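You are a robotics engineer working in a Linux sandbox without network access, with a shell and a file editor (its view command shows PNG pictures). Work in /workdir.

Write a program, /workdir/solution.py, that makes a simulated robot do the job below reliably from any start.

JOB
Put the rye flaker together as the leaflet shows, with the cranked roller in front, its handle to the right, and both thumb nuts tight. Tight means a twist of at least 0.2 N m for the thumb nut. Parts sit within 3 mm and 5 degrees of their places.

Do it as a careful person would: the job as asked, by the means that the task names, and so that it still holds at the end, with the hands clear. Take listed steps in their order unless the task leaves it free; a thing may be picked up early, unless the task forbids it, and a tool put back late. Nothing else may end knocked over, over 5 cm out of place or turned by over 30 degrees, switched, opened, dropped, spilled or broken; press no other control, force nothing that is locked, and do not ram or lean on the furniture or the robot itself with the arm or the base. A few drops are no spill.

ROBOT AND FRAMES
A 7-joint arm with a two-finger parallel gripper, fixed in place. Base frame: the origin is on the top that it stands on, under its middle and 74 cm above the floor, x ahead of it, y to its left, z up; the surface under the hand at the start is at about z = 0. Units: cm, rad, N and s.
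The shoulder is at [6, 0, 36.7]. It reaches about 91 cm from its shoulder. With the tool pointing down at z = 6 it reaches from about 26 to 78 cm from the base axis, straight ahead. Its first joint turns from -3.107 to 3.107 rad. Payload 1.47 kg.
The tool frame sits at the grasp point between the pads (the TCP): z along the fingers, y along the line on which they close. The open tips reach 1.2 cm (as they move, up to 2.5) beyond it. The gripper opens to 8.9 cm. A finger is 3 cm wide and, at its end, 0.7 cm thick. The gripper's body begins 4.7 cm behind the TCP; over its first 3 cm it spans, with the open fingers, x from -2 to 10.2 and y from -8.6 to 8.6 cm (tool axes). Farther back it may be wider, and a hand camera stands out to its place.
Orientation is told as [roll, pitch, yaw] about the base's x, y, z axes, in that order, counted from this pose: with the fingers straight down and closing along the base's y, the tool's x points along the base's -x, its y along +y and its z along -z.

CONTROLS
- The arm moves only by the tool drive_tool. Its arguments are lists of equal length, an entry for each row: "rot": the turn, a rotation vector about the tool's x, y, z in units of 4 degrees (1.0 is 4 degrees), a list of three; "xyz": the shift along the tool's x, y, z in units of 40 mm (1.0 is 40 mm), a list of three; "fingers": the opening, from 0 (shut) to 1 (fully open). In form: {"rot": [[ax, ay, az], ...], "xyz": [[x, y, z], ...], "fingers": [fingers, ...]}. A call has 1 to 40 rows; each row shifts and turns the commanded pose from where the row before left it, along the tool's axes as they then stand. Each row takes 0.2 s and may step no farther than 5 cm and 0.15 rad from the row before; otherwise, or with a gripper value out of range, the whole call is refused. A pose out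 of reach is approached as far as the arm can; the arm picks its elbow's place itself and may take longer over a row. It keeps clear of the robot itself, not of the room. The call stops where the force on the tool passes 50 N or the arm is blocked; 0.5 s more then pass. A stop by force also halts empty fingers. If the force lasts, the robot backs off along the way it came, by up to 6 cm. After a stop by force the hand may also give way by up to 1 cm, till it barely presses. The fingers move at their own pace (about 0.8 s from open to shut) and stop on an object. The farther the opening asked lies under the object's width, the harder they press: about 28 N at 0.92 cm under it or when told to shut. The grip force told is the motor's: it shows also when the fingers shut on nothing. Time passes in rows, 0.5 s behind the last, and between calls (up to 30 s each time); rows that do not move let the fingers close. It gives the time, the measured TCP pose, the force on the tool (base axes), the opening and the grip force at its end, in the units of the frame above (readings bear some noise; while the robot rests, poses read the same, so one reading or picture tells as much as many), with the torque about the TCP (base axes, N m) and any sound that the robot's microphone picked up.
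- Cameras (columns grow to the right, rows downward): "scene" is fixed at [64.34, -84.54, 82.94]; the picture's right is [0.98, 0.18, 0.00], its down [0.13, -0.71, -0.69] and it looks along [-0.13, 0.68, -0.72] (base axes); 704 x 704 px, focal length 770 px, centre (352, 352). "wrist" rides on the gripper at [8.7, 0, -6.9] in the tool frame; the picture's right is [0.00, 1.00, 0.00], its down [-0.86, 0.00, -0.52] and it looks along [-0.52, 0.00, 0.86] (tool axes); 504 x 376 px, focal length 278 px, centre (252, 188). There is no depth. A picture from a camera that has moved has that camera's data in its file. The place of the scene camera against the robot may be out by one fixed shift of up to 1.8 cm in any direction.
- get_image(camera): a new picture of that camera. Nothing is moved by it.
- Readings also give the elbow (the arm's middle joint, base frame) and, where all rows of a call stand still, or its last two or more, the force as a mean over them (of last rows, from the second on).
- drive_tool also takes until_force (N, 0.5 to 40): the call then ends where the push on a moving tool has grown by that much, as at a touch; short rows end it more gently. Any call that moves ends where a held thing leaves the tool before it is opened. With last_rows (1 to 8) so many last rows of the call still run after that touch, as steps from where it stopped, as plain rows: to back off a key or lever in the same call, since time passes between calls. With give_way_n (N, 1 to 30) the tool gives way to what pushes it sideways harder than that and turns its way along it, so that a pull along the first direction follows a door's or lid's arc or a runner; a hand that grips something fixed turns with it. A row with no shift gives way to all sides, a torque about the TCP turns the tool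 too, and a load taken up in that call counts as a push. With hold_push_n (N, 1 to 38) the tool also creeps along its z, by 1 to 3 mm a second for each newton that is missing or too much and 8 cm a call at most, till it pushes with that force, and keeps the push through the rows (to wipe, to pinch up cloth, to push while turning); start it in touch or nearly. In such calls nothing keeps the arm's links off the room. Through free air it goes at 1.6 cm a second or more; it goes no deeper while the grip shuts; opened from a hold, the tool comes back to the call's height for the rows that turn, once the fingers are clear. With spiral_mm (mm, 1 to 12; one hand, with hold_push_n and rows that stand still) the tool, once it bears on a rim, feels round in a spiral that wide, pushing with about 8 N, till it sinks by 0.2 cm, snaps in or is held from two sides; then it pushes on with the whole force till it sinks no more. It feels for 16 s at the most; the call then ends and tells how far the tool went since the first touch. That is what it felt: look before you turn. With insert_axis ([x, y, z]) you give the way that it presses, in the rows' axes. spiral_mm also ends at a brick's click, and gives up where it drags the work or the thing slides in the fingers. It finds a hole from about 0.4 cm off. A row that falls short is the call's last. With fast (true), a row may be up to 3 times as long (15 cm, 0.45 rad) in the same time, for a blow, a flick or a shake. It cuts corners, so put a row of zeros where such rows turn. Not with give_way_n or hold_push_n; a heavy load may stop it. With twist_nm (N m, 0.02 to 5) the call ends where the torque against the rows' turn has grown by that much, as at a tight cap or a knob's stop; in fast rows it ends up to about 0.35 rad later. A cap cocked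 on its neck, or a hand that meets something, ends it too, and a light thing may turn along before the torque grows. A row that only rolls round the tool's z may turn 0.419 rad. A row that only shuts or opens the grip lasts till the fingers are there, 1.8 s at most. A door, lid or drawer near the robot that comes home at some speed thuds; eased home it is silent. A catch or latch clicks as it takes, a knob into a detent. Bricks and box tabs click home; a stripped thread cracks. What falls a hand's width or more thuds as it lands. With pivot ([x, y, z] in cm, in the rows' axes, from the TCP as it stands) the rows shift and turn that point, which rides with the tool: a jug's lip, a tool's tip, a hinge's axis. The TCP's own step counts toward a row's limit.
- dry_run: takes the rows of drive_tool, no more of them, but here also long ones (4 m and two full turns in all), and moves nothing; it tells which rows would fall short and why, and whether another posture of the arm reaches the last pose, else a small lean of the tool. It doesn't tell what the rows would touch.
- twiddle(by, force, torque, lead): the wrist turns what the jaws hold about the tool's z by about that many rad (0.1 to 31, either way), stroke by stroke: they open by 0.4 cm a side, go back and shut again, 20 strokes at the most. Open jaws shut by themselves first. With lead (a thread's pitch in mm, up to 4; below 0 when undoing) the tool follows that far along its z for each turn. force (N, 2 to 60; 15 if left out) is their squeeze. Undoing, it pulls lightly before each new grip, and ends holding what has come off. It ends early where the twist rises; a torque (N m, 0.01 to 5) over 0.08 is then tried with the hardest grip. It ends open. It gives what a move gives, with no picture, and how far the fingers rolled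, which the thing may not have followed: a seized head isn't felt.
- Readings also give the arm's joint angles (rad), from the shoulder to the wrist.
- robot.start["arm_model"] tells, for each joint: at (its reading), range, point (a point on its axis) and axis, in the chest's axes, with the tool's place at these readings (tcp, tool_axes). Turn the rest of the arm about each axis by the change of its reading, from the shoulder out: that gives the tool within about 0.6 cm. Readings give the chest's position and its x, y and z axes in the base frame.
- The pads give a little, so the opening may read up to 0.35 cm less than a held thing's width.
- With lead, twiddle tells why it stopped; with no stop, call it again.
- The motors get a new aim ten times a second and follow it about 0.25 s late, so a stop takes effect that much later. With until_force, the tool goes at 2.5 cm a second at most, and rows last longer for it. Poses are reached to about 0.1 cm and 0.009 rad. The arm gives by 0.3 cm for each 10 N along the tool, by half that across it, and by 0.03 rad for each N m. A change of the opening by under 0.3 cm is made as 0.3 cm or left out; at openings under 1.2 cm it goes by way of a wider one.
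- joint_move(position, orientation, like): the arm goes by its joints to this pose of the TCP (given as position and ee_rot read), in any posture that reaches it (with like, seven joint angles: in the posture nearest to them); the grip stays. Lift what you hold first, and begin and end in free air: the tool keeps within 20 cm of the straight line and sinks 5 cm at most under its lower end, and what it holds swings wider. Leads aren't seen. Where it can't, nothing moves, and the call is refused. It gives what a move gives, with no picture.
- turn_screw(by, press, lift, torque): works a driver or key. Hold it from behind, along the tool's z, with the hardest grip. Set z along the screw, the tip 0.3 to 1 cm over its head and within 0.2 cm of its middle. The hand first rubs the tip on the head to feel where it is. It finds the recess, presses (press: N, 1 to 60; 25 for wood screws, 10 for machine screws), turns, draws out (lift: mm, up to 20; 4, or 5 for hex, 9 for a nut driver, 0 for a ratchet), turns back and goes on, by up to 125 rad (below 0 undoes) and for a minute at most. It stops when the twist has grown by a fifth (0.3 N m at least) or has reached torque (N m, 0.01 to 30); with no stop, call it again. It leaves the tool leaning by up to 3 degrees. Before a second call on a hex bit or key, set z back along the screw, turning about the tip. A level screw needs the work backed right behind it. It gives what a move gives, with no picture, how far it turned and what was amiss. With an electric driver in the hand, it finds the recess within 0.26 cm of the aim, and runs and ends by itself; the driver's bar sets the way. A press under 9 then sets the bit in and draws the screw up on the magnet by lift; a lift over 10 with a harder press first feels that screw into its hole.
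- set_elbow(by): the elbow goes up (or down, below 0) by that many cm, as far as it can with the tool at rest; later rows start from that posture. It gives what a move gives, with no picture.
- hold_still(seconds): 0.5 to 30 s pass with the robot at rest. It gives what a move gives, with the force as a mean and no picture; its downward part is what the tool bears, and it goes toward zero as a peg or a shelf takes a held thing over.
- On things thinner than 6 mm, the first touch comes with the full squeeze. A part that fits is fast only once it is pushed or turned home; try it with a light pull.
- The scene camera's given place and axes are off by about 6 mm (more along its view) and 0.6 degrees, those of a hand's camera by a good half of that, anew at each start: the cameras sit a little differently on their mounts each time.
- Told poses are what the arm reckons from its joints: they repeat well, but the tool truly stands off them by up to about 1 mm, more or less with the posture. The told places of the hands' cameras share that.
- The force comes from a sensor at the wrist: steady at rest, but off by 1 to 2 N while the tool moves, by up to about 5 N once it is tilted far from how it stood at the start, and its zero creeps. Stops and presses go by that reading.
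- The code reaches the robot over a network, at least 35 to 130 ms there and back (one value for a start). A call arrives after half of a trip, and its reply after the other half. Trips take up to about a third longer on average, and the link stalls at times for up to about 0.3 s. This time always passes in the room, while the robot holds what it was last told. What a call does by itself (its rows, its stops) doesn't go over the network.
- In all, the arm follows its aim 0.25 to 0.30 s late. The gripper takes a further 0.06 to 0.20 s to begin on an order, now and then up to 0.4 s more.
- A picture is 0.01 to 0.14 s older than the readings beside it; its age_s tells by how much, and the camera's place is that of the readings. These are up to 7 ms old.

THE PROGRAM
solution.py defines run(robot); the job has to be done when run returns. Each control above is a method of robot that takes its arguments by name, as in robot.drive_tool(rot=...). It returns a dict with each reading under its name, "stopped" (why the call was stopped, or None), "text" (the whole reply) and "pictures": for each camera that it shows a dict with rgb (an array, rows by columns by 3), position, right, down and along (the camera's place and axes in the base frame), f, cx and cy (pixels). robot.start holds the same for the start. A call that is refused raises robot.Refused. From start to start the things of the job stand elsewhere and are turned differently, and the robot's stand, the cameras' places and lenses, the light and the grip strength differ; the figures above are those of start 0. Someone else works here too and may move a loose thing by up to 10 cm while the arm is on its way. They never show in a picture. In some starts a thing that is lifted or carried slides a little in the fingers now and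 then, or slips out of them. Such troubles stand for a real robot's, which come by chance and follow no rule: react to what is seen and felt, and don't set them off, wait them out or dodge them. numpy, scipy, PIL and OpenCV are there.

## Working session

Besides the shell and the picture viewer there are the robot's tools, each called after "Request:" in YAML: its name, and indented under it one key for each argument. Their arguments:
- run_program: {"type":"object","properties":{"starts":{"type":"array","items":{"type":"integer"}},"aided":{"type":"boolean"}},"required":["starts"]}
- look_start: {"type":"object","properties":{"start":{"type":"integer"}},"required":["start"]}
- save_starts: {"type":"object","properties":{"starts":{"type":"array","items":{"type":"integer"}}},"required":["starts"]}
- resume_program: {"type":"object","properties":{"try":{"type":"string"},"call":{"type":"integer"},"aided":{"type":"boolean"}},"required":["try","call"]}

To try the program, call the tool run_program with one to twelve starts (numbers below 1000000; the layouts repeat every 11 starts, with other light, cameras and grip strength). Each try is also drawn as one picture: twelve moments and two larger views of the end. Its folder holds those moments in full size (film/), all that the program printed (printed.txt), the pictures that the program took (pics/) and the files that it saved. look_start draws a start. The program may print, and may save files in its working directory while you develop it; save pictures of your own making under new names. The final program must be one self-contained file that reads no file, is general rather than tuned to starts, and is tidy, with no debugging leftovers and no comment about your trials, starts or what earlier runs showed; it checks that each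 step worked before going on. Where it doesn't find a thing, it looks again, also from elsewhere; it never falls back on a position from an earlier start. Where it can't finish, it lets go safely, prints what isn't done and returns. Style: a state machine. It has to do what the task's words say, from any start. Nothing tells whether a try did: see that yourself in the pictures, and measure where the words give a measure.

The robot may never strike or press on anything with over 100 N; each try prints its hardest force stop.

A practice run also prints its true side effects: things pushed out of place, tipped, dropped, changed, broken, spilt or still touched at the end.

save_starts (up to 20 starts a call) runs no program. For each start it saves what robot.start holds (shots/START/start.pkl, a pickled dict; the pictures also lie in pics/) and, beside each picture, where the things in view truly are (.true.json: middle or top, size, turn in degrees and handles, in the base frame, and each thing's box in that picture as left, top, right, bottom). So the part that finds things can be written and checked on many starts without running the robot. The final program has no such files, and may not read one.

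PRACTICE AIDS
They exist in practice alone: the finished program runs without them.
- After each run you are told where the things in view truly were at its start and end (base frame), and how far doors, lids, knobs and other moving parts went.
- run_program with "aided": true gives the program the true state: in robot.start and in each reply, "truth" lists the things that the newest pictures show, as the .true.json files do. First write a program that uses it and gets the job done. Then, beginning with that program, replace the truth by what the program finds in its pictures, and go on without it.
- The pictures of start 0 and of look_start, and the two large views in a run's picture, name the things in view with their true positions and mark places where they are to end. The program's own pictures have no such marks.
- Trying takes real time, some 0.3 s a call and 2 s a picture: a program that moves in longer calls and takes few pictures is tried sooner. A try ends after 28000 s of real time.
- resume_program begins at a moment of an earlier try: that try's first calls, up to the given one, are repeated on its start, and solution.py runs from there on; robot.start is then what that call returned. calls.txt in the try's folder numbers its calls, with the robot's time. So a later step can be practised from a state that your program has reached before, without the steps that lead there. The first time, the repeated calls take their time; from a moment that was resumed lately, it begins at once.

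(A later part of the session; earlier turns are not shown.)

View /workdir/w/a.png

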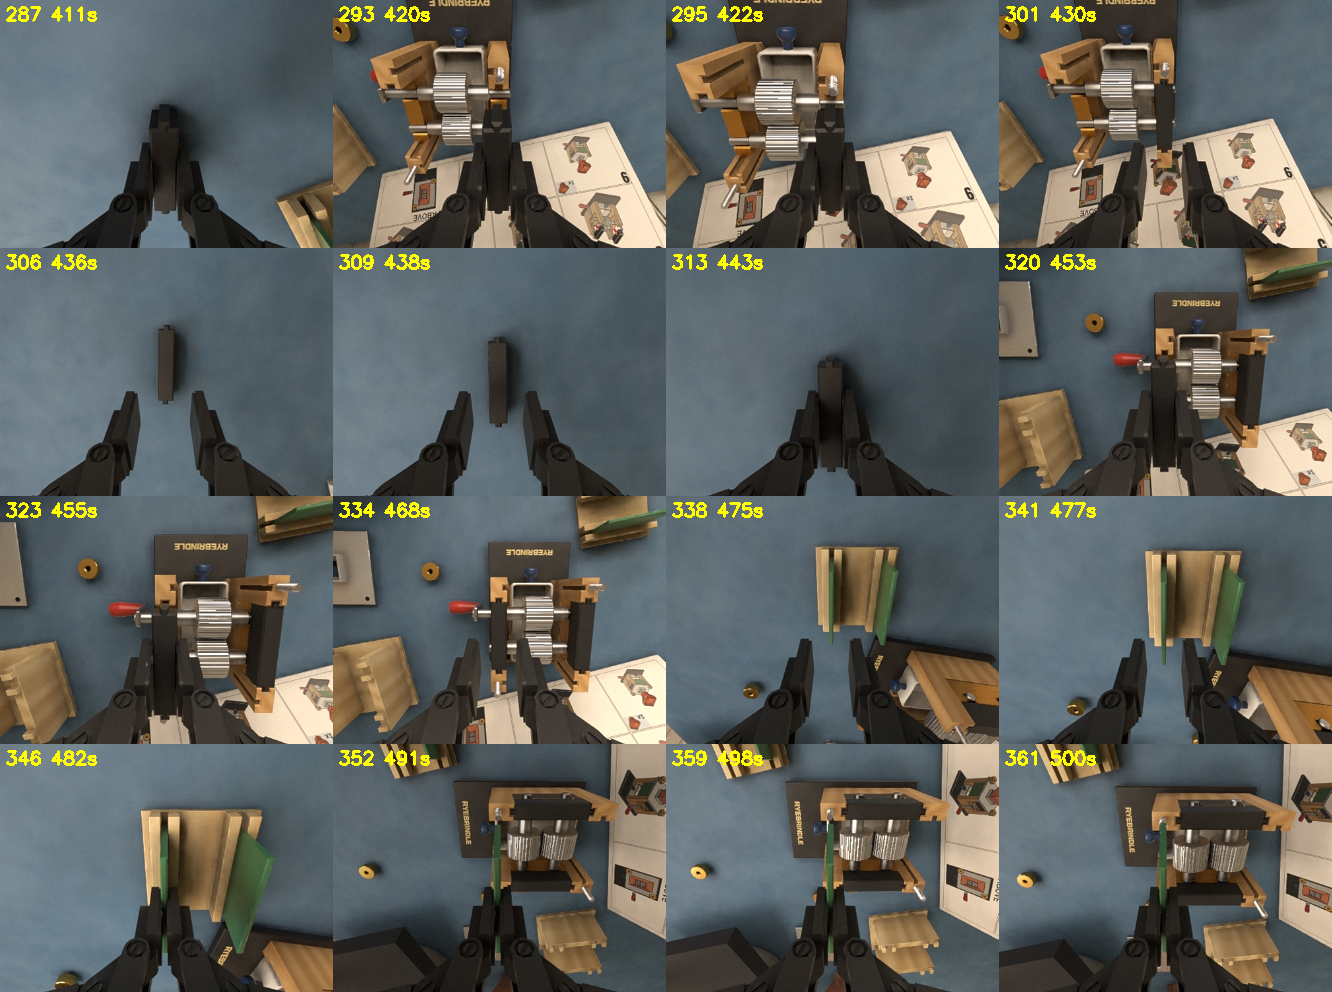

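```bash
cd /workdir && ls runs/064_start146/pics | sed -n '1,4p'; python3 - <<'E'
import cv2,glob,numpy as np
fs=[glob.glob('runs/064_start146/pics/%03d_wrist.png'%k)[0] for k in (346,352,359,361)]
ims=[cv2.resize(cv2.imread(f),None,fx=1.6,fy=1.6,interpolation=cv2.INTER_CUBIC) for f in fs]
cv2.imwrite('w/a.png',np.vstack([np.hstack(ims[:2]),np.hstack(ims[2:])]))
E
cat src/c_parts.py
```

```text
000_scene.json
000_scene.png
000_wrist.json
000_wrist.png


# ---------------------------------------------------------------- the things of the job
# The frame's axes: origin on the table between its cheeks, x to its right, -y to its front.

SIDES = (-1, 1)
FLOOR, SILL, POST_TOP, PLATE_TOP, STUD_TOP = 1.3, 6.0, 11.6, 12.4, 13.8
STUD = np.array([4.5, 5.1])
THREAD_START = 0.56  # how high over its seat a nut meets the thread
NUT_PITCH = 0.8  # mm
TIGHT, MOST_TWIST = 0.22, 0.32  # N m


def frame_shape():
    solids = [box(6.0, (-11.5, 7.0), (0, FLOOR)), box(3.6, (5.5, 6.0), (FLOOR, 3.95))]
    posts = (SILL, POST_TOP)
    for a in SIDES:
        rail = [(a * 2.87, -5.1), (a * 3.3, -6.0), (a * 3.6, -6.0), (a * 3.6, 5.5), (a * 2.87, 5.5)]
        solids += [box((a * 3.6, a * 5.2), 6.0, (FLOOR, SILL)),
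                   loft([p + (FLOOR,) for p in rail], [p + (2.45,) for p in rail]),
                   rod((*(a * STUD), POST_TOP), (*(a * STUD), STUD_TOP), 0.24)]
        for b in SIDES:
            solids += [box((a * 3.6, a * 4.05), (b * 3.6, b * 4.0), posts),
                       box((a * 4.75, a * 5.2), (b * 3.6, b * 4.0), posts),
                       box((a * 4.0, a * 5.2), (b * 4.0, b * 6.0), posts),
                       box((a * 3.6, a * 4.0), (b * 4.0, b * 4.75), posts),
                       box((a * 3.6, a * 4.0), (b * 5.25, b * 6.0), posts)]
    return Shape(solids)


def catcher_shape():
    """Its edges are rounded: only its foot, its knob and the outline of its rim show sharply."""
    sides = [((s * 2.69, -4.9), (s * 2.69, 4.9)) for s in SIDES] + [((-2.2, s * 5.39), (2.2, s * 5.39)) for s in SIDES]
    soft = [rod((*a, 3.29), (*b, 3.29), 0.11) for a, b in sides] + walls((2.78, 5.48), (2.6, 5.3), (0.3, 3.29))
    foot = Solid(box(2.69, 5.39, (0, 0.3)).corners, [np.array([(*a, 0), (*b, 0)]) for a, b in sides])
    knob = [rod((0, -5.5, 1.8), (0, -6.5, 1.8), 0.47), rod((0, -6.5, 1.8), (0, -7.45, 1.8), 0.87)]
    return Shape([Solid(solid.corners, tube=solid.tube) for solid in soft] + [foot] + knob)


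def tongues(height):
    return [box(0.3, (s * 3.55, s * 3.95), (0, height)) for s in SIDES]


def bearing_shape():
    horns = [box(0.8, (s * 2.6, s * 3.55), (2.0, 3.0)) for s in SIDES]
    return Shape([box(0.8, 3.55, (0, 2.0)), box(0.8, 1.5, (2.0, 3.0))] + horns + tongues(3.0), step=0.15)


def roller_shape(cranked):
    solids = [rod((-r, 0, 0), (r, 0, 0), radius) for r, radius in ((1.5, 2.0), (3.5, 0.8))]
    solids.append(rod((-5.6, 0, 0), (6.8 if cranked else 5.6, 0, 0), 0.5))
    if cranked:
        solids += [box((6.8, 7.2), 0.72, (-6.55, 0.7)), rod((7.2, 0, -5.85), (11.5, 0, -5.85), 0.85)]
    return Shape(solids, step=0.2)


def plate_shape():
    holes = [((*(s * STUD), 0.8), UP, 0.33) for s in SIDES]
    return Shape(walls((5.4, 6.2), (1.2, 1.9), (0, 0.8)) + walls((1.95, 2.65), (1.6, 2.3), (0.8, 2.2)), holes)


def hopper_shape():
    flare = loft(oblong(span(1.5), span(2.2), 1.7), oblong(span(2.77), span(4.57), 4.95))
    return Shape([box(1.5, 2.2, (0, 1.7)), flare] + walls((2.77, 4.57), (2.67, 4.47), (4.95, 7.2)))


def rest_shape():
    solids = [box(5.6, 6.2, (0, 0.7))] + [box((s * 3.8, s * 5.0), 5.5, (0.7, 7.25)) for s in SIDES]
    for s, k, j in itertools.product(SIDES, repeat=3):
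        solids.append(box((s * 3.8, s * 5.0), (k * 3.85 + j * 0.58, k * 3.85 + j * 1.2), (7.25, 7.95)))
    return Shape(solids)


def holder_shape():
    rails = [box(5.0, (k * 2.75 + j * 0.27, k * 2.75 + j * 1.07), (0.5, 2.1)) for k in SIDES for j in SIDES]
    return Shape([box(5.0, 4.5, (0, 0.5))] + rails)


def leaflet_shape():
    """A leaning sheet on a foot; the origin is the middle of its lower edge and it faces -y.

    Only its lower edges count: they show against the table, the upper ones against a pale wall.
    """
    side = [(0, 0), (19.3, 0), (15.1, 26.5)]
    corners = [(s * 21.0, y, z) for s in SIDES for y, z in side]
    rim = np.array([(-21.0, 5.7, 10.0), (-21.0, 0, 0), (21.0, 0, 0), (21.0, 5.7, 10.0)])
    return Shape([Solid(corners, zip(rim, rim[1:]))], step=0.5)


SHAPES = {
    "frame": frame_shape(),
    "catcher": catcher_shape(),
    "bearing": bearing_shape(),
    "cranked roller": roller_shape(True),
    "plain roller": roller_shape(False),
    "keeper": Shape([box(0.8, 3.55, (0, 2.5))] + tongues(2.5), step=0.15),
    "panel": Shape([box(3.95, 0.2, (0, 5.6))], step=0.15),
    "plate": plate_shape(),
    "nut": Shape([rod((0, 0, 0.4), (0, 0, 1.6), 1.3), rod((0, 0, 0), (0, 0, 0.4), 0.75)],
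                 [((0, 0, z), UP, 0.36) for z in (0, 1.6)], step=0.1),
    "hopper": hopper_shape(),
    "rest": rest_shape(),
    "holder": holder_shape(),
    "leaflet": leaflet_shape(),
}

COLOURS = {"frame": "wood", "rest": "wood", "holder": "wood", "leaflet": "pale", "catcher": "pale",
           "bearing": "bronze", "cranked roller": "pale", "plain roller": "pale", "keeper": "black",
           "panel": "green", "plate": "pale", "nut": "bronze", "hopper": "copper"}

# A spot of another colour that tells which way round a thing is.
MARKS = {"catcher": ("blue", (0, -7.0, 1.8)), "cranked roller": ("red", (9.4, 0, -5.85))}

# In how many turns about its z a thing looks the same.
TURNS = dict.fromkeys(SHAPES, 2) | {"frame": 1, "leaflet": 1, "catcher": 1, "cranked roller": 1, "nut": 12}

# What a carrier holds at the start, and its slots.
CARRIED = {"rest": (("cranked roller", "plain roller"), [(0, s * 3.85, 7.8) for s in SIDES]),
           "holder": (("panel", "panel"), [(0, s * 2.75, 0.5) for s in SIDES])}
CARRIER = {kind: carrier for carrier, (kinds, _) in CARRIED.items() for kind in kinds}

# The other ways in which a part may come to lie: turned about its x or y by so many degrees, and
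# how many times it has to be taken and turned from there till it is upright.
TIPPED = {"catcher": [(0, -90, 1), (1, 90, 2), (1, -90, 2), (1, 180, 2)],
          "bearing": [(1, 90, 1), (1, 180, 2)], "keeper": [(1, 90, 1)], "panel": [(0, 90, 1)],
          "cranked roller": [(0, 78.7, 1), (0, -78.7, 1)], "nut": [(1, 38, 1), (1, 90, 1), (1, 180, 2)],
          "hopper": [(1, 75.6, 1), (0, 64.4, 1), (0, 180, 2)]}


def resting(kind, turn):
    """The pose of a thing that rests on the table with this turn, its middle over the origin."""
    x, y, _ = placed(turn, SHAPES[kind].middle)
    return shifted(turn, (-x, -y, -placed(turn, SHAPES[kind].corners)[:, 2].min()))


def ranked_lies(kind):
    return [(turns, resting(kind, spin(axis, np.radians(angle))))
            for axis, angle, turns in [(0, 0, 0)] + TIPPED.get(kind, [])]


def lies(kind):
    """The ways in which a thing can lie on the bare table."""
    return [lie for _, lie in ranked_lies(kind)[kind in ("cranked roller", "panel"):]]


def better_lies(kind, T):
    """The lies that are nearer to upright than the pose T is, and after them the one that it has."""
    if CARRIER.get(kind) == "rest":
        return [resting(kind, roll_of(kind, T))]
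    ranked = ranked_lies(kind)
    ranked += [(turns, lie @ spin(2, PI)) for turns, lie in ranked if TURNS[kind] > 1 and abs(lie[2, 2]) < 0.9]
    rank, own = max(ranked, key=lambda way: way[1][2, :3] @ T[2, :3])
    return [lie for turns, lie in ranked if turns < rank] + [own]


def roll_of(kind, T):
    """How far a roller is turned about its axle: it is gripped and seated with its crank as it is."""
    return spin(0, np.arctan2(T[2, 1], T[2, 2]) * (CARRIER.get(kind) == "rest"))


def right_way_up(kind, T):
    """Of the poses in which a thing looks as at T, the most upright."""
    if kind == "plain roller":
        return T @ inverse(roll_of(kind, T))
    if kind in ("keeper", "panel") and T[2, 2] < 0:
        return T @ pose(2 * SHAPES[kind].middle) @ spin(0, PI)
    return T


# The leaflet's steps in their order: a part, its seat in the frame's axes, and how high over
# the seat it first meets its guides.
Step = collections.namedtuple("Step", "kind seat entry")
STEPS = ([Step("catcher", (0, 0, FLOOR), 1.2)]
         + [Step("bearing", (s * 4.4, 0, SILL), 5.6) for s in SIDES]
         + [Step("cranked roller", (0, -2.05, 8.5), 1.4), Step("plain roller", (0, 2.05, 8.5), 1.4)]
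         + [Step("keeper", (s * 4.4, 0, 9.0), 2.6) for s in SIDES]
         + [Step("panel", (0, s * 5.0, SILL), 5.6) for s in SIDES]
         + [Step("plate", (0, 0, POST_TOP), 2.2)]
         + [Step("nut", (*(s * STUD), PLATE_TOP), 1.4) for s in SIDES]
         + [Step("hopper", (0, 0, PLATE_TOP), 1.4)])
PARTS = collections.Counter(step.kind for step in STEPS)

# Ways to pinch a part, in its own axes: the line on which the fingers close, the point between the
# pads, the width there, the lowest height for the tips on the upright part, how far the tips reach
# past the point, and how much less this way is liked.
Pinch = collections.namedtuple("Pinch", "closing point width low past cost", defaults=(1.2, 0.0))
ALONG_X, ALONG_Y, ALONG_Z = np.eye(3)
DRUM_ENDS = Pinch(ALONG_X, (0, 0, 0), 3.0, -9, past=-1.0, cost=0.3)
DRUM = Pinch(ALONG_Y, (0, 0, 0), 4.0, -1.4, past=1.4)
PINCHES = {
    "catcher": [Pinch(ALONG_X, (0, y, 1.7), 5.6, 0.7, cost=0.1 * abs(y + 2)) for y in (-3.8, -2, 0, 2, 3.8)]
    + [Pinch(ALONG_Y, (x, y, 2.4), width, 1.2, past=0.9, cost=2)
       for x in (-0.5, 0, 0.5) for y, width in ((5.4, 0.2), (-6.4, 2.2))]
    + [Pinch(ALONG_X, (s * 2.7, y, 2.2), 0.2, 1.0, cost=2) for s in SIDES for y in (-2, 0, 2)]
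    + [Pinch(ALONG_Y, (x, s * 5.4, 2.9), 0.2, 1.2, past=0.5, cost=4) for s in SIDES for x in (-1.1, -0.7, 0.7, 1.1)]
    + [Pinch(ALONG_X, (s * 2.7, y, 2.9), 0.2, 1.2, past=0.5, cost=4) for s in SIDES for y in (-3.8, -3.3, 3.3, 3.8)]
    + [Pinch(ALONG_Z, (s * 2.3, y, 1.7), 3.4, 0, cost=1) for s in SIDES for y in (-3.5, -1.5, 0.5)],
    "bearing": [Pinch(ALONG_X, (0, y, 1.5), 1.6, 0.8, cost=abs(y)) for y in (0, -1.5, 1.5)]
    + [Pinch(ALONG_Y, (0, 0, 1.5), 7.9, 0.4, cost=2), Pinch(ALONG_Z, (0, 0, 1.5), 3.0, 0, cost=1)],
    "cranked roller": [DRUM, DRUM_ENDS],
    "plain roller": [DRUM, DRUM_ENDS],
    "keeper": [Pinch(ALONG_X, (0, y, 1.25), 1.6, 0.7, cost=abs(y)) for y in (0, -1.5, 1.5)]
    + [Pinch(ALONG_Y, (0, 0, 1.25), 7.9, 0.3, cost=2)]
    + [Pinch(ALONG_Z, (0, y, 1.25), 2.5, 0, cost=1 + 0.3 * abs(y)) for y in (0, -2, 2)],
    "panel": [Pinch(ALONG_Y, (x, 0, 4.9), 0.4, 4.05, cost=abs(x)) for x in (0, -1.5, 1.5)]
    + [Pinch(ALONG_X, (0, 0, 3.6), 7.9, 2.6, cost=2)]
    + [Pinch(ALONG_Z, (x, 0, 2.8), 5.6, 0, cost=1 + 0.3 * abs(x)) for x in (0, -2, 2)],
    "plate": [Pinch(ALONG_X, (0, 0, 1.5), 3.9, 1.0), Pinch(ALONG_Y, (0, 0, 1.5), 5.3, 1.0, cost=0.1)],
    "nut": [Pinch(placed(spin(2, k * PI / 6), ALONG_X), (0, 0, 1.0), 2.6, 0.35) for k in range(6)],
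    "hopper": [Pinch(ALONG_X, (0, y, 5.9), 5.54, 4.7, cost=0.5 * abs(y)) for y in (0, -2, 2)]
    + [Pinch(ALONG_Y, (0, s * 4.52, 6.3), 0.1, 5.3, cost=2) for s in SIDES]
    + [Pinch(ALONG_Y, (x, s * 4.52, 6.5), 0.1, 5.3, past=0.0, cost=3) for s in SIDES for x in (-1.2, -0.7, 0.7, 1.2)]
    + [Pinch(ALONG_X, (s * 2.72, y, 6.3), 0.1, 5.3, cost=2) for s in SIDES for y in (-2, 0, 2)]
    + [Pinch(ALONG_Y, (0, 0, 0.1), 4.4, 0, cost=3), Pinch(ALONG_X, (0, 0, 0.1), 3.0, 0, cost=3)],
    "rest": [Pinch(ALONG_X, (s * 4.4, 0, 6.0), 1.2, 4.0) for s in SIDES],
    "holder": [Pinch(ALONG_Y, (x, s * 2.75, 1.5), 2.14, 0.8, cost=0.1 * abs(x)) for s in SIDES for x in (0, -3, 3)],
}


@functools.lru_cache(maxsize=None)
def odd_pinches(kind):
    """The usual pinches, and others all over a part wherever two of its faces lie opposite."""
    shape, found = SHAPES[kind], list(PINCHES[kind])
    for normal in np.unique(np.round(shape.planes[:, :3], 4), axis=0):
        near, far = (eye + shape.crossing(eye, shape.filling)[:, None] * (shape.filling - eye)
                     for eye in (1000 * normal, -1000 * normal))
        square = np.minimum(shape.distance(near + 0.1 * normal), shape.distance(far - 0.1 * normal)) > 0.097
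        found += [Pinch(normal, (a + b) / 2, (a - b) @ normal, 0) for a, b in zip(near[square], far[square])]
    return [pinch for pinch in found if pinch.width < 8]


# ---------------------------------------------------------------- the robot's own shapes

FULL_OPEN = 8.88
FINGERS_DOWN = pose(turn=np.diag([-1.0, 1.0, -1.0]))
HAND_CAMERA = pose((8.66, 0, -6.91), np.array([[0, -0.856, -0.517], [1, 0, 0], [0, -0.517, 0.856]]))
STAND = Shape([box((-14.0, 13.7), (-13.0, 22.0), (6.5, 10.0)), rod((0, 0, 0), (0, 0, 6.5), 11.2),
               rod((6, 0, 10), (6, 0, 42), 6.5)], step=0.8)


def tip_reach(width):
    """How far the finger tips stand beyond the TCP at this opening."""
    return np.sqrt(5.5 ** 2 - (width / 2 - 0.85) ** 2) - 3.0


def slab(half_x, outline):
    return loft([(-half_x, y, z) for y, z in outline], [(half_x, y, z) for y, z in outline])


def body_shape():
    """The hand without its fingers, with the camera on its bracket."""
    camera = [(7.3, -7.9), (9.6, -6.6), (10.9, -8.7), (8.7, -10.1)]
    bracket = [(3.3, -12.3), (3.3, -11.0), (8.0, -8.3), (8.5, -9.5)]
    solids = [loft(oblong(span(2.4), span(5.0), -4.7), oblong(span(3.8), span(5.0), -15.0)),
              box((-5.6, -2.9), 1.5, (-12.0, -8.3))]
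    for half_y, outline in ((1.3, camera), (0.6, bracket)):
        solids.append(loft([(x, -half_y, z) for x, z in outline], [(x, half_y, z) for x, z in outline]))
    return Shape(solids, step=0.8)


BODY = body_shape()


@functools.lru_cache(maxsize=None)
def fingers_at(width):
    h, e = width / 2, tip_reach(width)
    knuckle = [(h + 0.5, e - 4.2), (h + 1.7, e - 4.1), (h + 5.1, e - 6.6), (h + 4.3, e - 8.8), (h + 0.5, e - 5.2)]
    link = [(h + 0.5, e - 4.2), (h + 1.6, e - 5.0), (2.6, -6.8), (1.4, -6.4)]
    solids = []
    for s in SIDES:
        solids += [box(1.55, (s * h, s * (h + 0.75)), (e - 4.2, e)),
                   box(0.95, (s * (h + 0.75), s * (h + 1.4)), (e - 4.2, e - 1.0)),
                   slab(1.3, [(s * y, z) for y, z in knuckle]),
                   slab(1.4, [(s * y, z) for y, z in link])]
    return Shape(solids, step=0.45)


def finger_shape(width):
    return fingers_at(round(float(np.clip(width, 0.1, FULL_OPEN)), 1))


def tool_pose(at, yaw, pitch=0.0, roll=0.0):
    """Fingers down, turned by yaw; a pitch above 0 swings them toward the side of the camera."""
    return pose(at) @ spin(2, yaw) @ spin(0, roll) @ spin(1, pitch) @ FINGERS_DOWN
```

View /workdir/w/a.png

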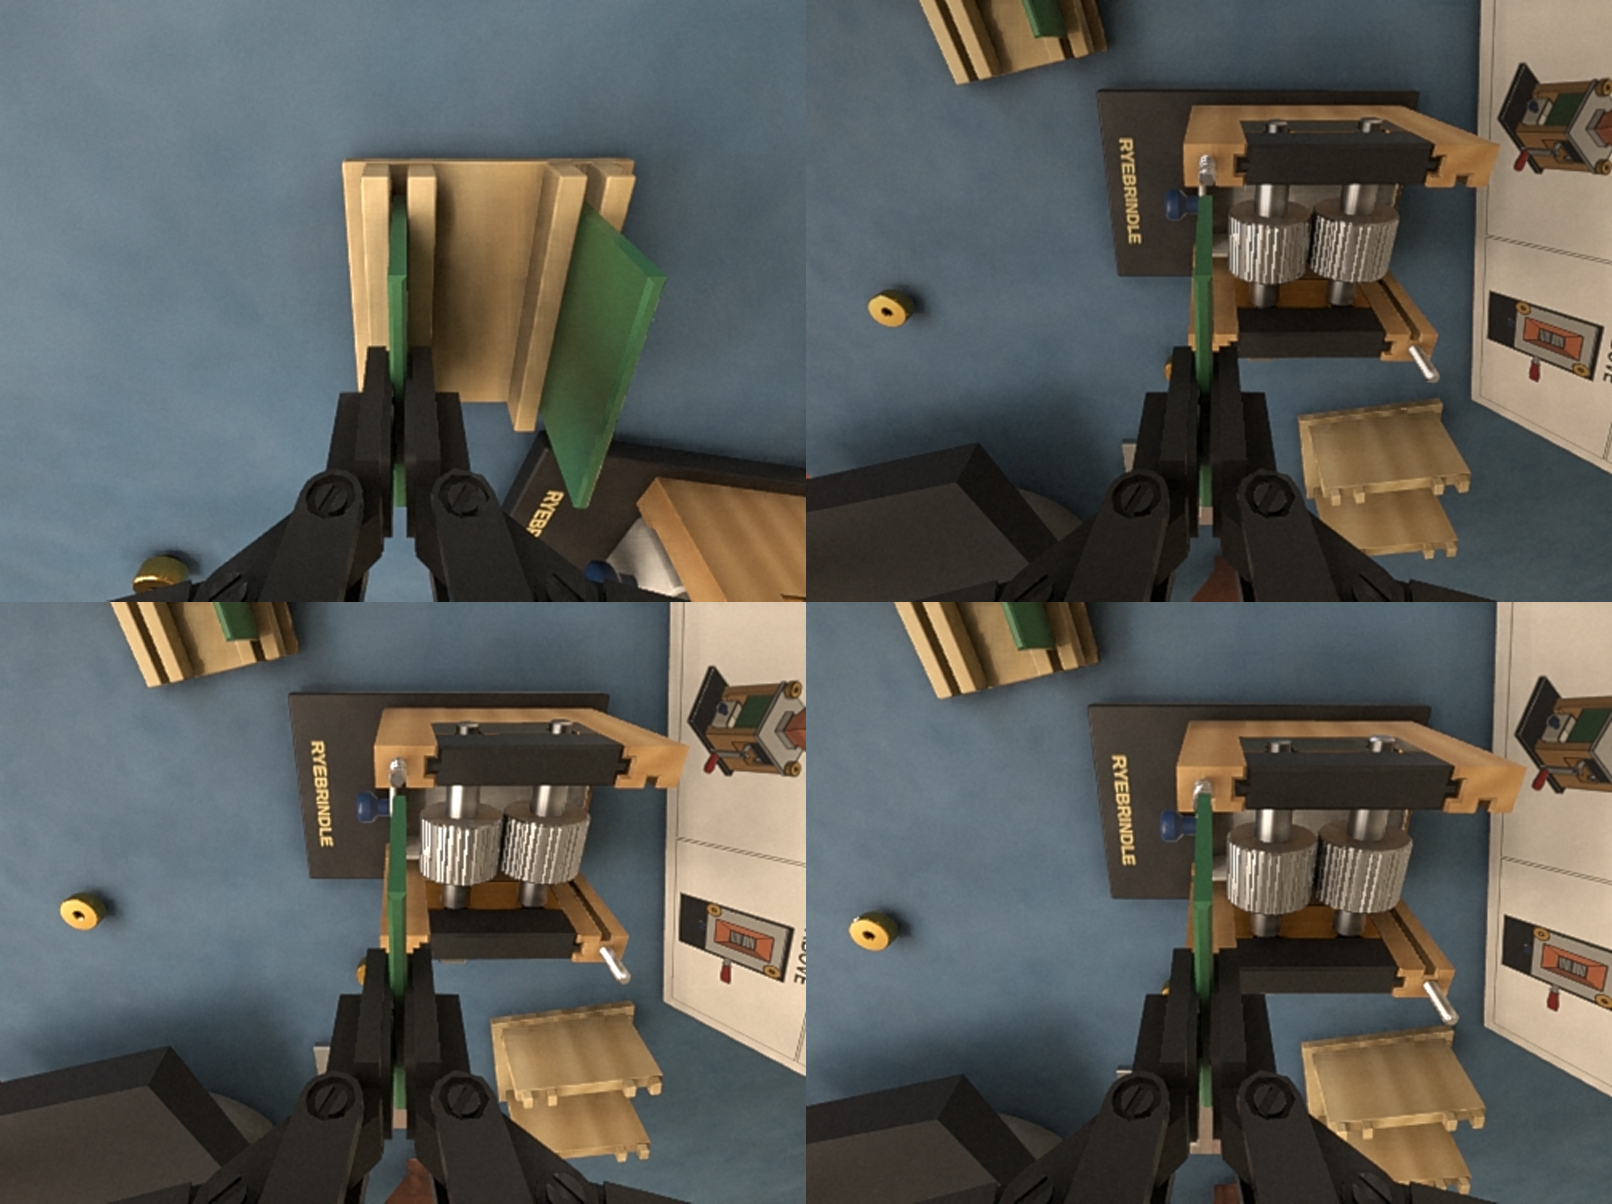

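```bash
cd /workdir && cat w/dbg.py w/dbg2.py; cat src/e_arm.py; python3 w/t73.py 064_start146 560 1500 w/a.png
```

```text
import pickle, time, sys
np.set_printoptions(precision=2, suppress=True, linewidth=200)
_LOG = open('log.txt', 'w')
def log(*a): print(*a, file=_LOG, flush=True)
_print = print
def print(*a, **k):
    _print(*a, **k)
    if 'file' not in k: _print('>>>', *a, file=_LOG, flush=True)
_shots = []
class Spy:
    def __init__(s, r): s.r = r; s.start = r.start; s.Refused = r.Refused; s.n = 0; s.job = None
    def __getattr__(s, name):
        def f(**k):
            try: o = getattr(s.r, name)(**k)
            except s.r.Refused as e:
                s.n += 1; log(s.n, name, 'REFUSED', e); raise
            s.n += 1
            if name == 'get_image':
                p = dict(o['pictures'][k['camera']]); j = s.job
                p.update(tag='%d %s' % (s.n, j.state), cam=k['camera'], truth=o.get('truth'), width=j.arm.width, n=s.n, state=j.state, mount=j.hand.mount.copy() if j.step else j.hand.mount,
                         things=[(t.kind, t.T.copy()) for t in j.world.things], held=j.hand.load and (j.thing.kind, j.grip.hold.copy()), held_index=j.hand.load and j.world.things.index(j.thing))
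                _shots.append(p); log(s.n, 'picture', len(_shots) - 1)
            elif 'position' in o:
                opt = {a: b for a, b in k.items() if a not in ('rot', 'xyz', 'fingers', 'position', 'orientation', 'like', 'insert_axis')}
                log(s.n, name[:5], len(k.get('xyz', [])), opt or '', 't', o['time'], np.array(o['position']), 'F', np.array(o['ft_force']), 'w', o['width'], o['grasp_force'],
                    'q', np.round(o['joint angles'], 1) if name in ('joint_move', 'set_elbow') else '', (o['stopped'] or '')[:90], {a: b for a, b in o.items() if a not in KEYS and 'stopped' not in a} or '')
                if name == 'twiddle' or 'spiral_mm' in k: log('   TEXT', o['text'].split('chest axes')[-1].split('\n', 1)[-1].replace('\n', ' | '), o['ft_torque'])
            return o
        return f
KEYS = ('stopped', 'text', 'time', 'position', 'ee_rot', 'ft_force', 'ft_torque', 'width', 'grasp_force', 'joint angles', 'elbow', 'chest position', 'chest axes', 'pictures', 'truth', 'mean force', "joints allow a turn about the tool's z of")
def _wrap(name):
    f = getattr(Job, name)
    def g(self):
        self.state = name; t0 = time.process_time()
        log('==', name, self.step and self.step.kind, self.thing and self.thing.kind)
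        try: return f(self)
        finally:
            if time.process_time() - t0 > 3: log('   cpu', round(time.process_time() - t0, 1))
            if name == 'find': log('   ', ' | '.join('%s %s %d' % (t.kind, t.at[:2], np.degrees(yaw_of(t.T))) for t in self.world.things), 'missing', self.world.missing())
            if name == 'plan' and self.grip: log('    grip tilt %d w %.1f cost %.2f park %s at %s' % (np.degrees(np.arccos(min(1, -self.grip.tool(self.thing.T)[2, 2]))), self.grip.width, self.grip.cost, self.parking, self.thing.at))
            if name == 'calibrate': log('    mount', self.hand.mount[:3, 3], np.degrees(turn_vector(self.hand.mount[:3, :3])))
    setattr(Job, name, g)
for _n in STATES if 'STATES' in globals() else 'rise survey calibrate plan drag make_room reach take park carry align insert slide push screw check recover back_out find put_back inspect give_up'.split():
    if hasattr(Job, _n): _wrap(_n)
_fit = fit
_names = {id(v): k for k, v in SHAPES.items()}
def fit(shape, T, views, others=(), slack=0.6, play=ON_TABLE, about=None, calibrate=False):
    U, sc = _fit(shape, T, views, others, slack, play, about, calibrate)
    if sys._getframe(1).f_code.co_name not in ('settle', 'spot_riders', '<genexpr>'):
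        A = T if about is None else about
        log('    fit', _names.get(id(shape)), 'score %.2f' % sc, 'd', A[:3, :3].T @ (U[:3, 3] - T[:3, 3]), 'r', np.degrees(A[:3, :3].T @ turn_vector(U[:3, :3] @ T[:3, :3].T)))
    return U, sc
_among = Search.among
def among(self, cells, ways):
    T, sc = _among(self, cells, ways); log('    among', self.kind, '%.2f' % sc, T[:3, 3], 'up %.2f' % T[2, 2]); return T, sc
Search.among = among
_measure = Eyes.measure
def measure(self, thing, view):
    T = thing.T; ok = _measure(self, thing, view); log('    measure', thing.kind, ok, thing.at - T[:3, 3], round(np.degrees(gap(T, thing.T)[1]), 1), err(thing)); return ok
Eyes.measure = measure
_in_seat = Eyes.in_seat
def in_seat(self, thing, step, views, *a):
    ok = _in_seat(self, thing, step, views, *a); log('    in_seat', thing.kind, ok, err(thing)); return ok
_fig = Eyes.fit_in_guides
def fit_in_guides(self, kind, seat, views, others):
    T, sc = _fig(self, kind, seat, views, others); log('    guides', kind, '%.2f' % sc, (inverse(seat) @ T)[:3, 3], len(views)); return T, sc
Eyes.fit_in_guides = fit_in_guides
Eyes.in_seat = in_seat
KIND={'flaker frame':'frame','enamel catcher':'catcher','bronze bearing':'bearing','black keeper':'keeper','green panel':'panel','cranked roller':'cranked roller','plain roller':'plain roller','top plate':'plate','copper hopper':'hopper','thumb nut':'nut','panel holder':'holder','roller rest':'rest','leaflet':'leaflet'}
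def err(thing):
    if not _shots or not _shots[-1]['truth']: return ''
    c = [t for t in _shots[-1]['truth'] if KIND.get(t['name']) == thing.kind]
    if not c: return ''
    mid = placed(thing.T, thing.shape.middle)
    t = min(c, key=lambda t: np.linalg.norm(mid - t['centre']))
    n = TURNS[thing.kind]
    return 'ERR %s %.1f tilt %.1f/%s' % (thing.T[:3, :3].T @ (mid - t['centre']), np.degrees(wrap((yaw_of(thing.T) - np.radians(t['yaw'])) * n) / n), np.degrees(np.arccos(min(1, thing.T[2, 2]))), t['tilt'])
_mh = Hand.follow_slide
def follow_slide(self, view):
    r = _mh(self, view); log('    hold', 'SLID' if r else '', err(self.load[0])); return r
Hand.follow_slide = follow_slide
_mf = Eyes.measure_frame
def measure_frame(self, view):
    r = _mf(self, view); F = self.world.one('frame'); log('    frame', r, F.at, round(np.degrees(yaw_of(F.T)), 2), err(F)); return r
Eyes.measure_frame = measure_frame
def run(robot):
    spy = Spy(robot); job = spy.job = Job(spy); job.state = ''
    try: job.run()
    finally:
        pickle.dump(_shots, open('shots.pkl', 'wb'))
        pickle.dump({k: v for k, v in robot.start.items()}, open('start.pkl', 'wb'))
_sweep = Planner.sweep_is_clear
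_last = {}
def sweep_is_clear(self, start, end, width, load, slack=0.0):
    ok = _sweep(self, start, end, width, load, slack)
    if not slack: _last['q'] = start
    else: log('    SWEEP', ok, 'dq %.2f' % np.abs(start - _last['q']).max(), 'real', start, 'planned', _last['q'], 'end', end)
    return ok
Planner.sweep_is_clear = sweep_is_clear
_line = Arm.line
def line(self, T, speed=16.0, settle=0):
    q0, a0 = self.q, self.aim
    ok = _line(self, T, speed, settle)
    if not ok: log('    SHORT from', q0, a0[:3, 3], 'to', T[:3, 3], T[:3, 2], 'now', self.q, self.tool[:3, 3], self.reading['text'][:400].replace('\n', ' | '))
    return ok
Arm.line = line


# ---------------------------------------------------------------- the arm

BENT, STRETCHED = 0.75, 0.55  # the least bend of the elbow as a rule, and for a part that is out of reach otherwise


class Joints:
    """Forward and inverse kinematics from the arm's model."""

    def __init__(self, start):
        model, chest = start["arm_model"], np.array(start["chest position"])
        self.zero = np.array(model["at"])
        self.points = np.array(model["point"]) + chest
        self.axes = np.array(model["axis"]) / np.linalg.norm(model["axis"], axis=1, keepdims=True)
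        self.tool = pose(model["tcp"] + chest, Rotation.from_matrix(np.array(model["tool_axes"]).T).as_matrix())
        self.shoulder = self.points[0]
        self.low, self.high = np.array(model["range"]).T + [[0.08], [-0.08]]
        self.low[1] = -0.6  # the elbow stays clear of the pole behind the arm
        self.low[3] = BENT

    def forward(self, q):
        """The tool's pose, and a point and the direction of each joint's axis."""
        R, t, points, axes = np.eye(3), np.zeros(3), np.empty((7, 3)), np.empty((7, 3))
        for i in range(7):
            points[i], axes[i] = R @ self.points[i] + t, R @ self.axes[i]
            R = R @ turned(self.axes[i] * (q[i] - self.zero[i]))
            t = points[i] - R @ self.points[i]
        return pose(t, R) @ self.tool, points, axes

    def bearing(self, at):
        return np.arctan2(at[1] - self.shoulder[1], at[0] - self.shoulder[0])

    def radius(self, at):
        return np.hypot(at[0] - self.shoulder[0], at[1] - self.shoulder[1])

    @staticmethod
    def strain(q):
        """How far a posture is stretched, folded or twisted beyond what is easy."""
        if q is None:
            return np.inf
        excess = (1.1 - q[3], 3 * (q[3] - 2.6), abs(q[2]) - 0.3, q[5] - 1.2, abs(q[6]) - 2.6)
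        return np.maximum(excess, 0).sum()

    def may_reach(self, T):
        wrist = T[:3, 3] - 24.7 * T[:3, 2]
        return np.linalg.norm(wrist - self.shoulder) < 72.0 and self.radius(wrist) > 14.2

    def solve(self, T, near=None):
        """Joint angles for a pose, with the elbow up and the wrist unwound; None if out of reach."""
        if not self.may_reach(T):
            return None
        if near is None:
            bearing = self.bearing(T[:3, 3])
            q = np.array([bearing, 0.4, 0, 2.0, 0, 0.7, wrap(bearing - yaw_of(T))])
        else:
            q = np.array(near, float)
        for step in range(60):
            now, points, axes = self.forward(q)
            miss = np.r_[T[:3, 3] - now[:3, 3], 25 * cv2.Rodrigues(T[:3, :3] @ now[:3, :3].T)[0].ravel()]
            if step >= 8 and np.linalg.norm(miss) < 0.01:
                break
            J = np.hstack([np.cross(axes, now[:3, 3] - points), 25 * axes]).T
            if near is None:
                q[6] = wrap(q[6])
            beyond = q - np.clip(q, self.low + 0.08, self.high - 0.08)
            weight = (np.array([0, 0, 1, 0, 0.6, 0, 0]) + 60 * (beyond != 0)) * (step < 12)
            wish = np.where(beyond != 0, -beyond, -q)
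            move = np.linalg.solve(J.T @ J + np.diag(weight + 0.3), J.T @ miss + weight * wish)
            q += move * min(1, 0.4 / (np.abs(move).max() + 1e-9))
        else:
            return None
        folded = q[3] - q[5] > 3.65  # elbow and wrist together bring the hand back to the upper arm
        return q if np.all((q > self.low) & (q < self.high)) and abs(q[4]) < 2.0 and not folded else None

    def balls(self, q):
        """Centres of balls of 5.5 cm radius that cover the wrist and the forearm."""
        T, points, _ = self.forward(q)
        flange = placed(T, [(0, 0, -18.0), (0, 0, -22.0), (0, 0, -26.0)])
        return np.vstack([flange, np.linspace(points[5], points[3], 8)])


def between(A, B, share):
    turn = turn_vector(A[:3, :3].T @ B[:3, :3])
    return pose(A[:3, 3] + share * (B[:3, 3] - A[:3, 3]), A[:3, :3] @ turned(share * turn))


class Arm:
    """Drives the robot and keeps track of the pose that it was last told."""

    def __init__(self, robot):
        self.robot = robot
        self.joints = Joints(robot.start)
        self.reading = robot.start
        self.aim = self.tool
        self.opening = FULL_OPEN

    @property
    def tool(self):
        turn = Rotation.from_euler("xyz", self.reading["ee_rot"]).as_matrix()
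        return pose(self.reading["position"], turn) @ FINGERS_DOWN

    @property
    def q(self):
        return np.array(self.reading["joint angles"])

    @property
    def width(self):
        return self.reading["width"]

    @property
    def force(self):
        return np.array(self.reading["ft_force"])

    @property
    def let_go(self):
        """Whether the last call ended because a held thing left the fingers."""
        return "left" in (self.reading["stopped"] or "")

    def rows(self, poses):
        rot, xyz, last = [], [], self.aim
        for T in poses:
            step = inverse(last) @ T
            rot.append((np.degrees(turn_vector(step[:3, :3])) / 4).tolist())
            xyz.append((step[:3, 3] / 4).tolist())
            last = T
        return {"rot": rot, "xyz": xyz, "fingers": [self.opening / FULL_OPEN] * len(rot)}

    def drive(self, poses, **options):
        """Run through these poses, a row each. False if the call was stopped."""
        for first in range(0, len(poses), 40):
            part, start = poses[first:first + 40], self.aim
            self.reading = self.robot.drive_tool(**self.rows(part), **options)
            self.aim = part[-1]
            if self.reading["stopped"]:
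                self.aim = self.stopped_at(start, part[-1]) if "row's line" in self.reading["stopped"] else self.tool
                return False
        return True

    def stopped_at(self, start, end):
        way = end[:3, 3] - start[:3, 3]
        return between(start, end, way @ (self.tool[:3, 3] - start[:3, 3]) / max(way @ way, 1e-9))

    def line(self, T, speed=16.0, settle=0):
        """Go straight to a pose, starting and ending softly. False if it was not reached."""
        far, angle = gap(self.aim, T)
        count = int(np.ceil(PI / 2 * max(far / (0.2 * speed), angle / min(0.14, 0.01 * speed), 0.1)))
        shares = (1 - np.cos(np.arange(1, count + 1) * PI / count)) / 2
        if not self.drive([between(self.aim, T, s) for s in shares] + [T] * settle):
            return False
        if gap(self.tool, T)[0] > 0.7:
            self.aim = self.tool
            return False
        return True

    def feel(self, T, force, speed=2.5):
        """Go straight toward a pose till the push has grown by this force. True on a touch."""
        far, angle = gap(self.aim, T)
        count = int(np.ceil(max(far / (0.2 * speed), angle / 0.1, 1)))
        return not self.drive([between(self.aim, T, (k + 1) / count) for k in range(count)], until_force=force)

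    def swing(self, T, q, halvings=3):
        """Go by the joints, in shorter pieces if the robot refuses. False if it does not get there."""
        angles = Rotation.from_matrix((T @ FINGERS_DOWN)[:3, :3]).as_euler("xyz")
        try:
            self.reading = self.robot.joint_move(position=T[:3, 3].tolist(), orientation=angles.tolist(),
                                                 like=q.tolist())
        except self.robot.Refused:
            half = (self.q + q) / 2
            pieces = ((self.joints.forward(half)[0], half), (T, q))
            return halvings > 0 and all(self.swing(*piece, halvings - 1) for piece in pieces)
        there = not self.reading["stopped"] and gap(self.tool, T)[0] < 0.7
        self.aim = T if there else self.tool
        return there

    def unwind(self):
        """Turn the wrist to the middle of its range and bring the elbow up; the TCP stays in its place."""
        q = self.q * (1, 1, 1, 1, 1, 1, 0)
        self.swing(self.joints.forward(q)[0], q)
        with contextlib.suppress(self.robot.Refused):
            self.reading = self.robot.set_elbow(by=20.0)
        self.aim = self.tool

    def grip(self, opening):
        self.opening = float(np.clip(opening, 0, FULL_OPEN))
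        self.drive([self.aim])

    def rest(self, rows=3):
        """Stand still; gives the mean force."""
        self.drive([self.aim] * rows)
        return self.force

    def roll(self, angle, **options):
        """Turn the tool about its z. False if the call was stopped."""
        count = int(abs(angle) / 0.14) + 1
        return self.drive([self.aim @ spin(2, angle * (k + 1) / count) for k in range(count)], **options)

    def run_down(self):
        """Turn a nut some turns down its thread, stroke by stroke."""
        self.reading = self.robot.twiddle(by=22.0, force=20.0, torque=MOST_TWIST, lead=NUT_PITCH)
        self.aim, self.opening = self.tool, self.width

    def stroke(self, at, opening):
        """Grip a nut anew with the TCP at this place and turn it on. True if it bears a tight twist."""
        self.roll(-1.5 - self.q[6])
        self.line(tool_pose(at, yaw_of(self.aim @ FINGERS_DOWN)))
        self.grip(0.0)
        self.rest(2)
        self.roll(3.0, twist_nm=TIGHT)
        tight = "torque" in (self.reading["stopped"] or "")
        if tight:
            self.roll(0.4, twist_nm=MOST_TWIST)
        self.grip(opening)
        self.rest(1)
        return tight
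422 call 382 564.8 [24.38 47.87 11.97] tilt 0
485 call 443 637.6 [34.46 33.07 21.73] tilt 0
487 call 445 639.5 [34.4  32.95 19.15] tilt 0
542 call 498 698.4 [24.35 47.78 11.96] tilt 0
568 call 523 732.0 [23.98 48.36 14.  ] tilt 0
571 call 526 734.4 [23.89 48.56 10.99] tilt 0
575 call 530 739.1 [23.85 48.46  7.01] tilt 0
581 call 536 749.0 [34.4  32.96 21.83] tilt 0
583 call 538 750.9 [34.43 33.04 19.15] tilt 0
646 call 599 820.5 [34.38 33.06 21.82] tilt 0
648 call 601 822.4 [34.44 32.95 19.21] tilt 0
708 call 660 891.7 [23.87 48.53 12.05] tilt 0
717 call 668 902.7 [23.81 48.49 14.09] tilt 0
720 call 671 905.4 [23.81 48.52 10.89] tilt 0
724 call 675 910.0 [23.76 48.38  7.06] tilt 0
730 call 681 919.9 [34.41 33.02 21.86] tilt 0
732 call 683 921.8 [34.46 33.08 19.2 ] tilt 0
789 call 739 988.4 [23.71 48.39 12.09] tilt 0
797 call 747 999.6 [23.69 48.47 13.97] tilt 0
801 call 750 1002.2 [23.83 48.46 11.  ] tilt 0
805 call 754 1006.8 [23.73 48.53  7.07] tilt 0
811 call 760 1016.7 [34.39 32.91 21.85] tilt 0
813 call 762 1018.7 [34.38 32.92 19.24] tilt 0
866 call 814 1077.0 [34.35 32.9  21.85] tilt 0
868 call 816 1079.0 [34.45 32.9  19.24] tilt 0
930 call 877 1151.5 [23.75 48.56 12.11] tilt 0
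938 call 885 1162.3 [23.68 48.58 13.96] tilt 0
941 call 888 1164.9 [23.58 48.47 11.05] tilt 0
946 call 892 1169.7 [23.55 48.5   6.98] tilt 0
952 call 898 1179.8 [34.41 33.   21.78] tilt 0
954 call 900 1181.7 [34.41 32.99 19.11] tilt 0
101 call 958 1245.3 [34.38 33.04 21.72] tilt 0
101 call 960 1247.4 [34.49 32.95 19.21] tilt 0
107 call 1021 1319.6 [23.69 48.49 12.  ] tilt 0
108 call 1029 1330.7 [23.51 48.56 14.06] tilt 0
108 call 1032 1333.4 [23.49 48.58 10.91] tilt 0
109 call 1036 1338.1 [23.49 48.53  6.98] tilt 0
109 call 1042 1348.0 [34.41 32.98 21.79] tilt 0
110 call 1044 1349.8 [34.43 33.03 19.14] tilt 0
115 call 1100 1415.2 [23.55 48.57 12.04] tilt 0
```

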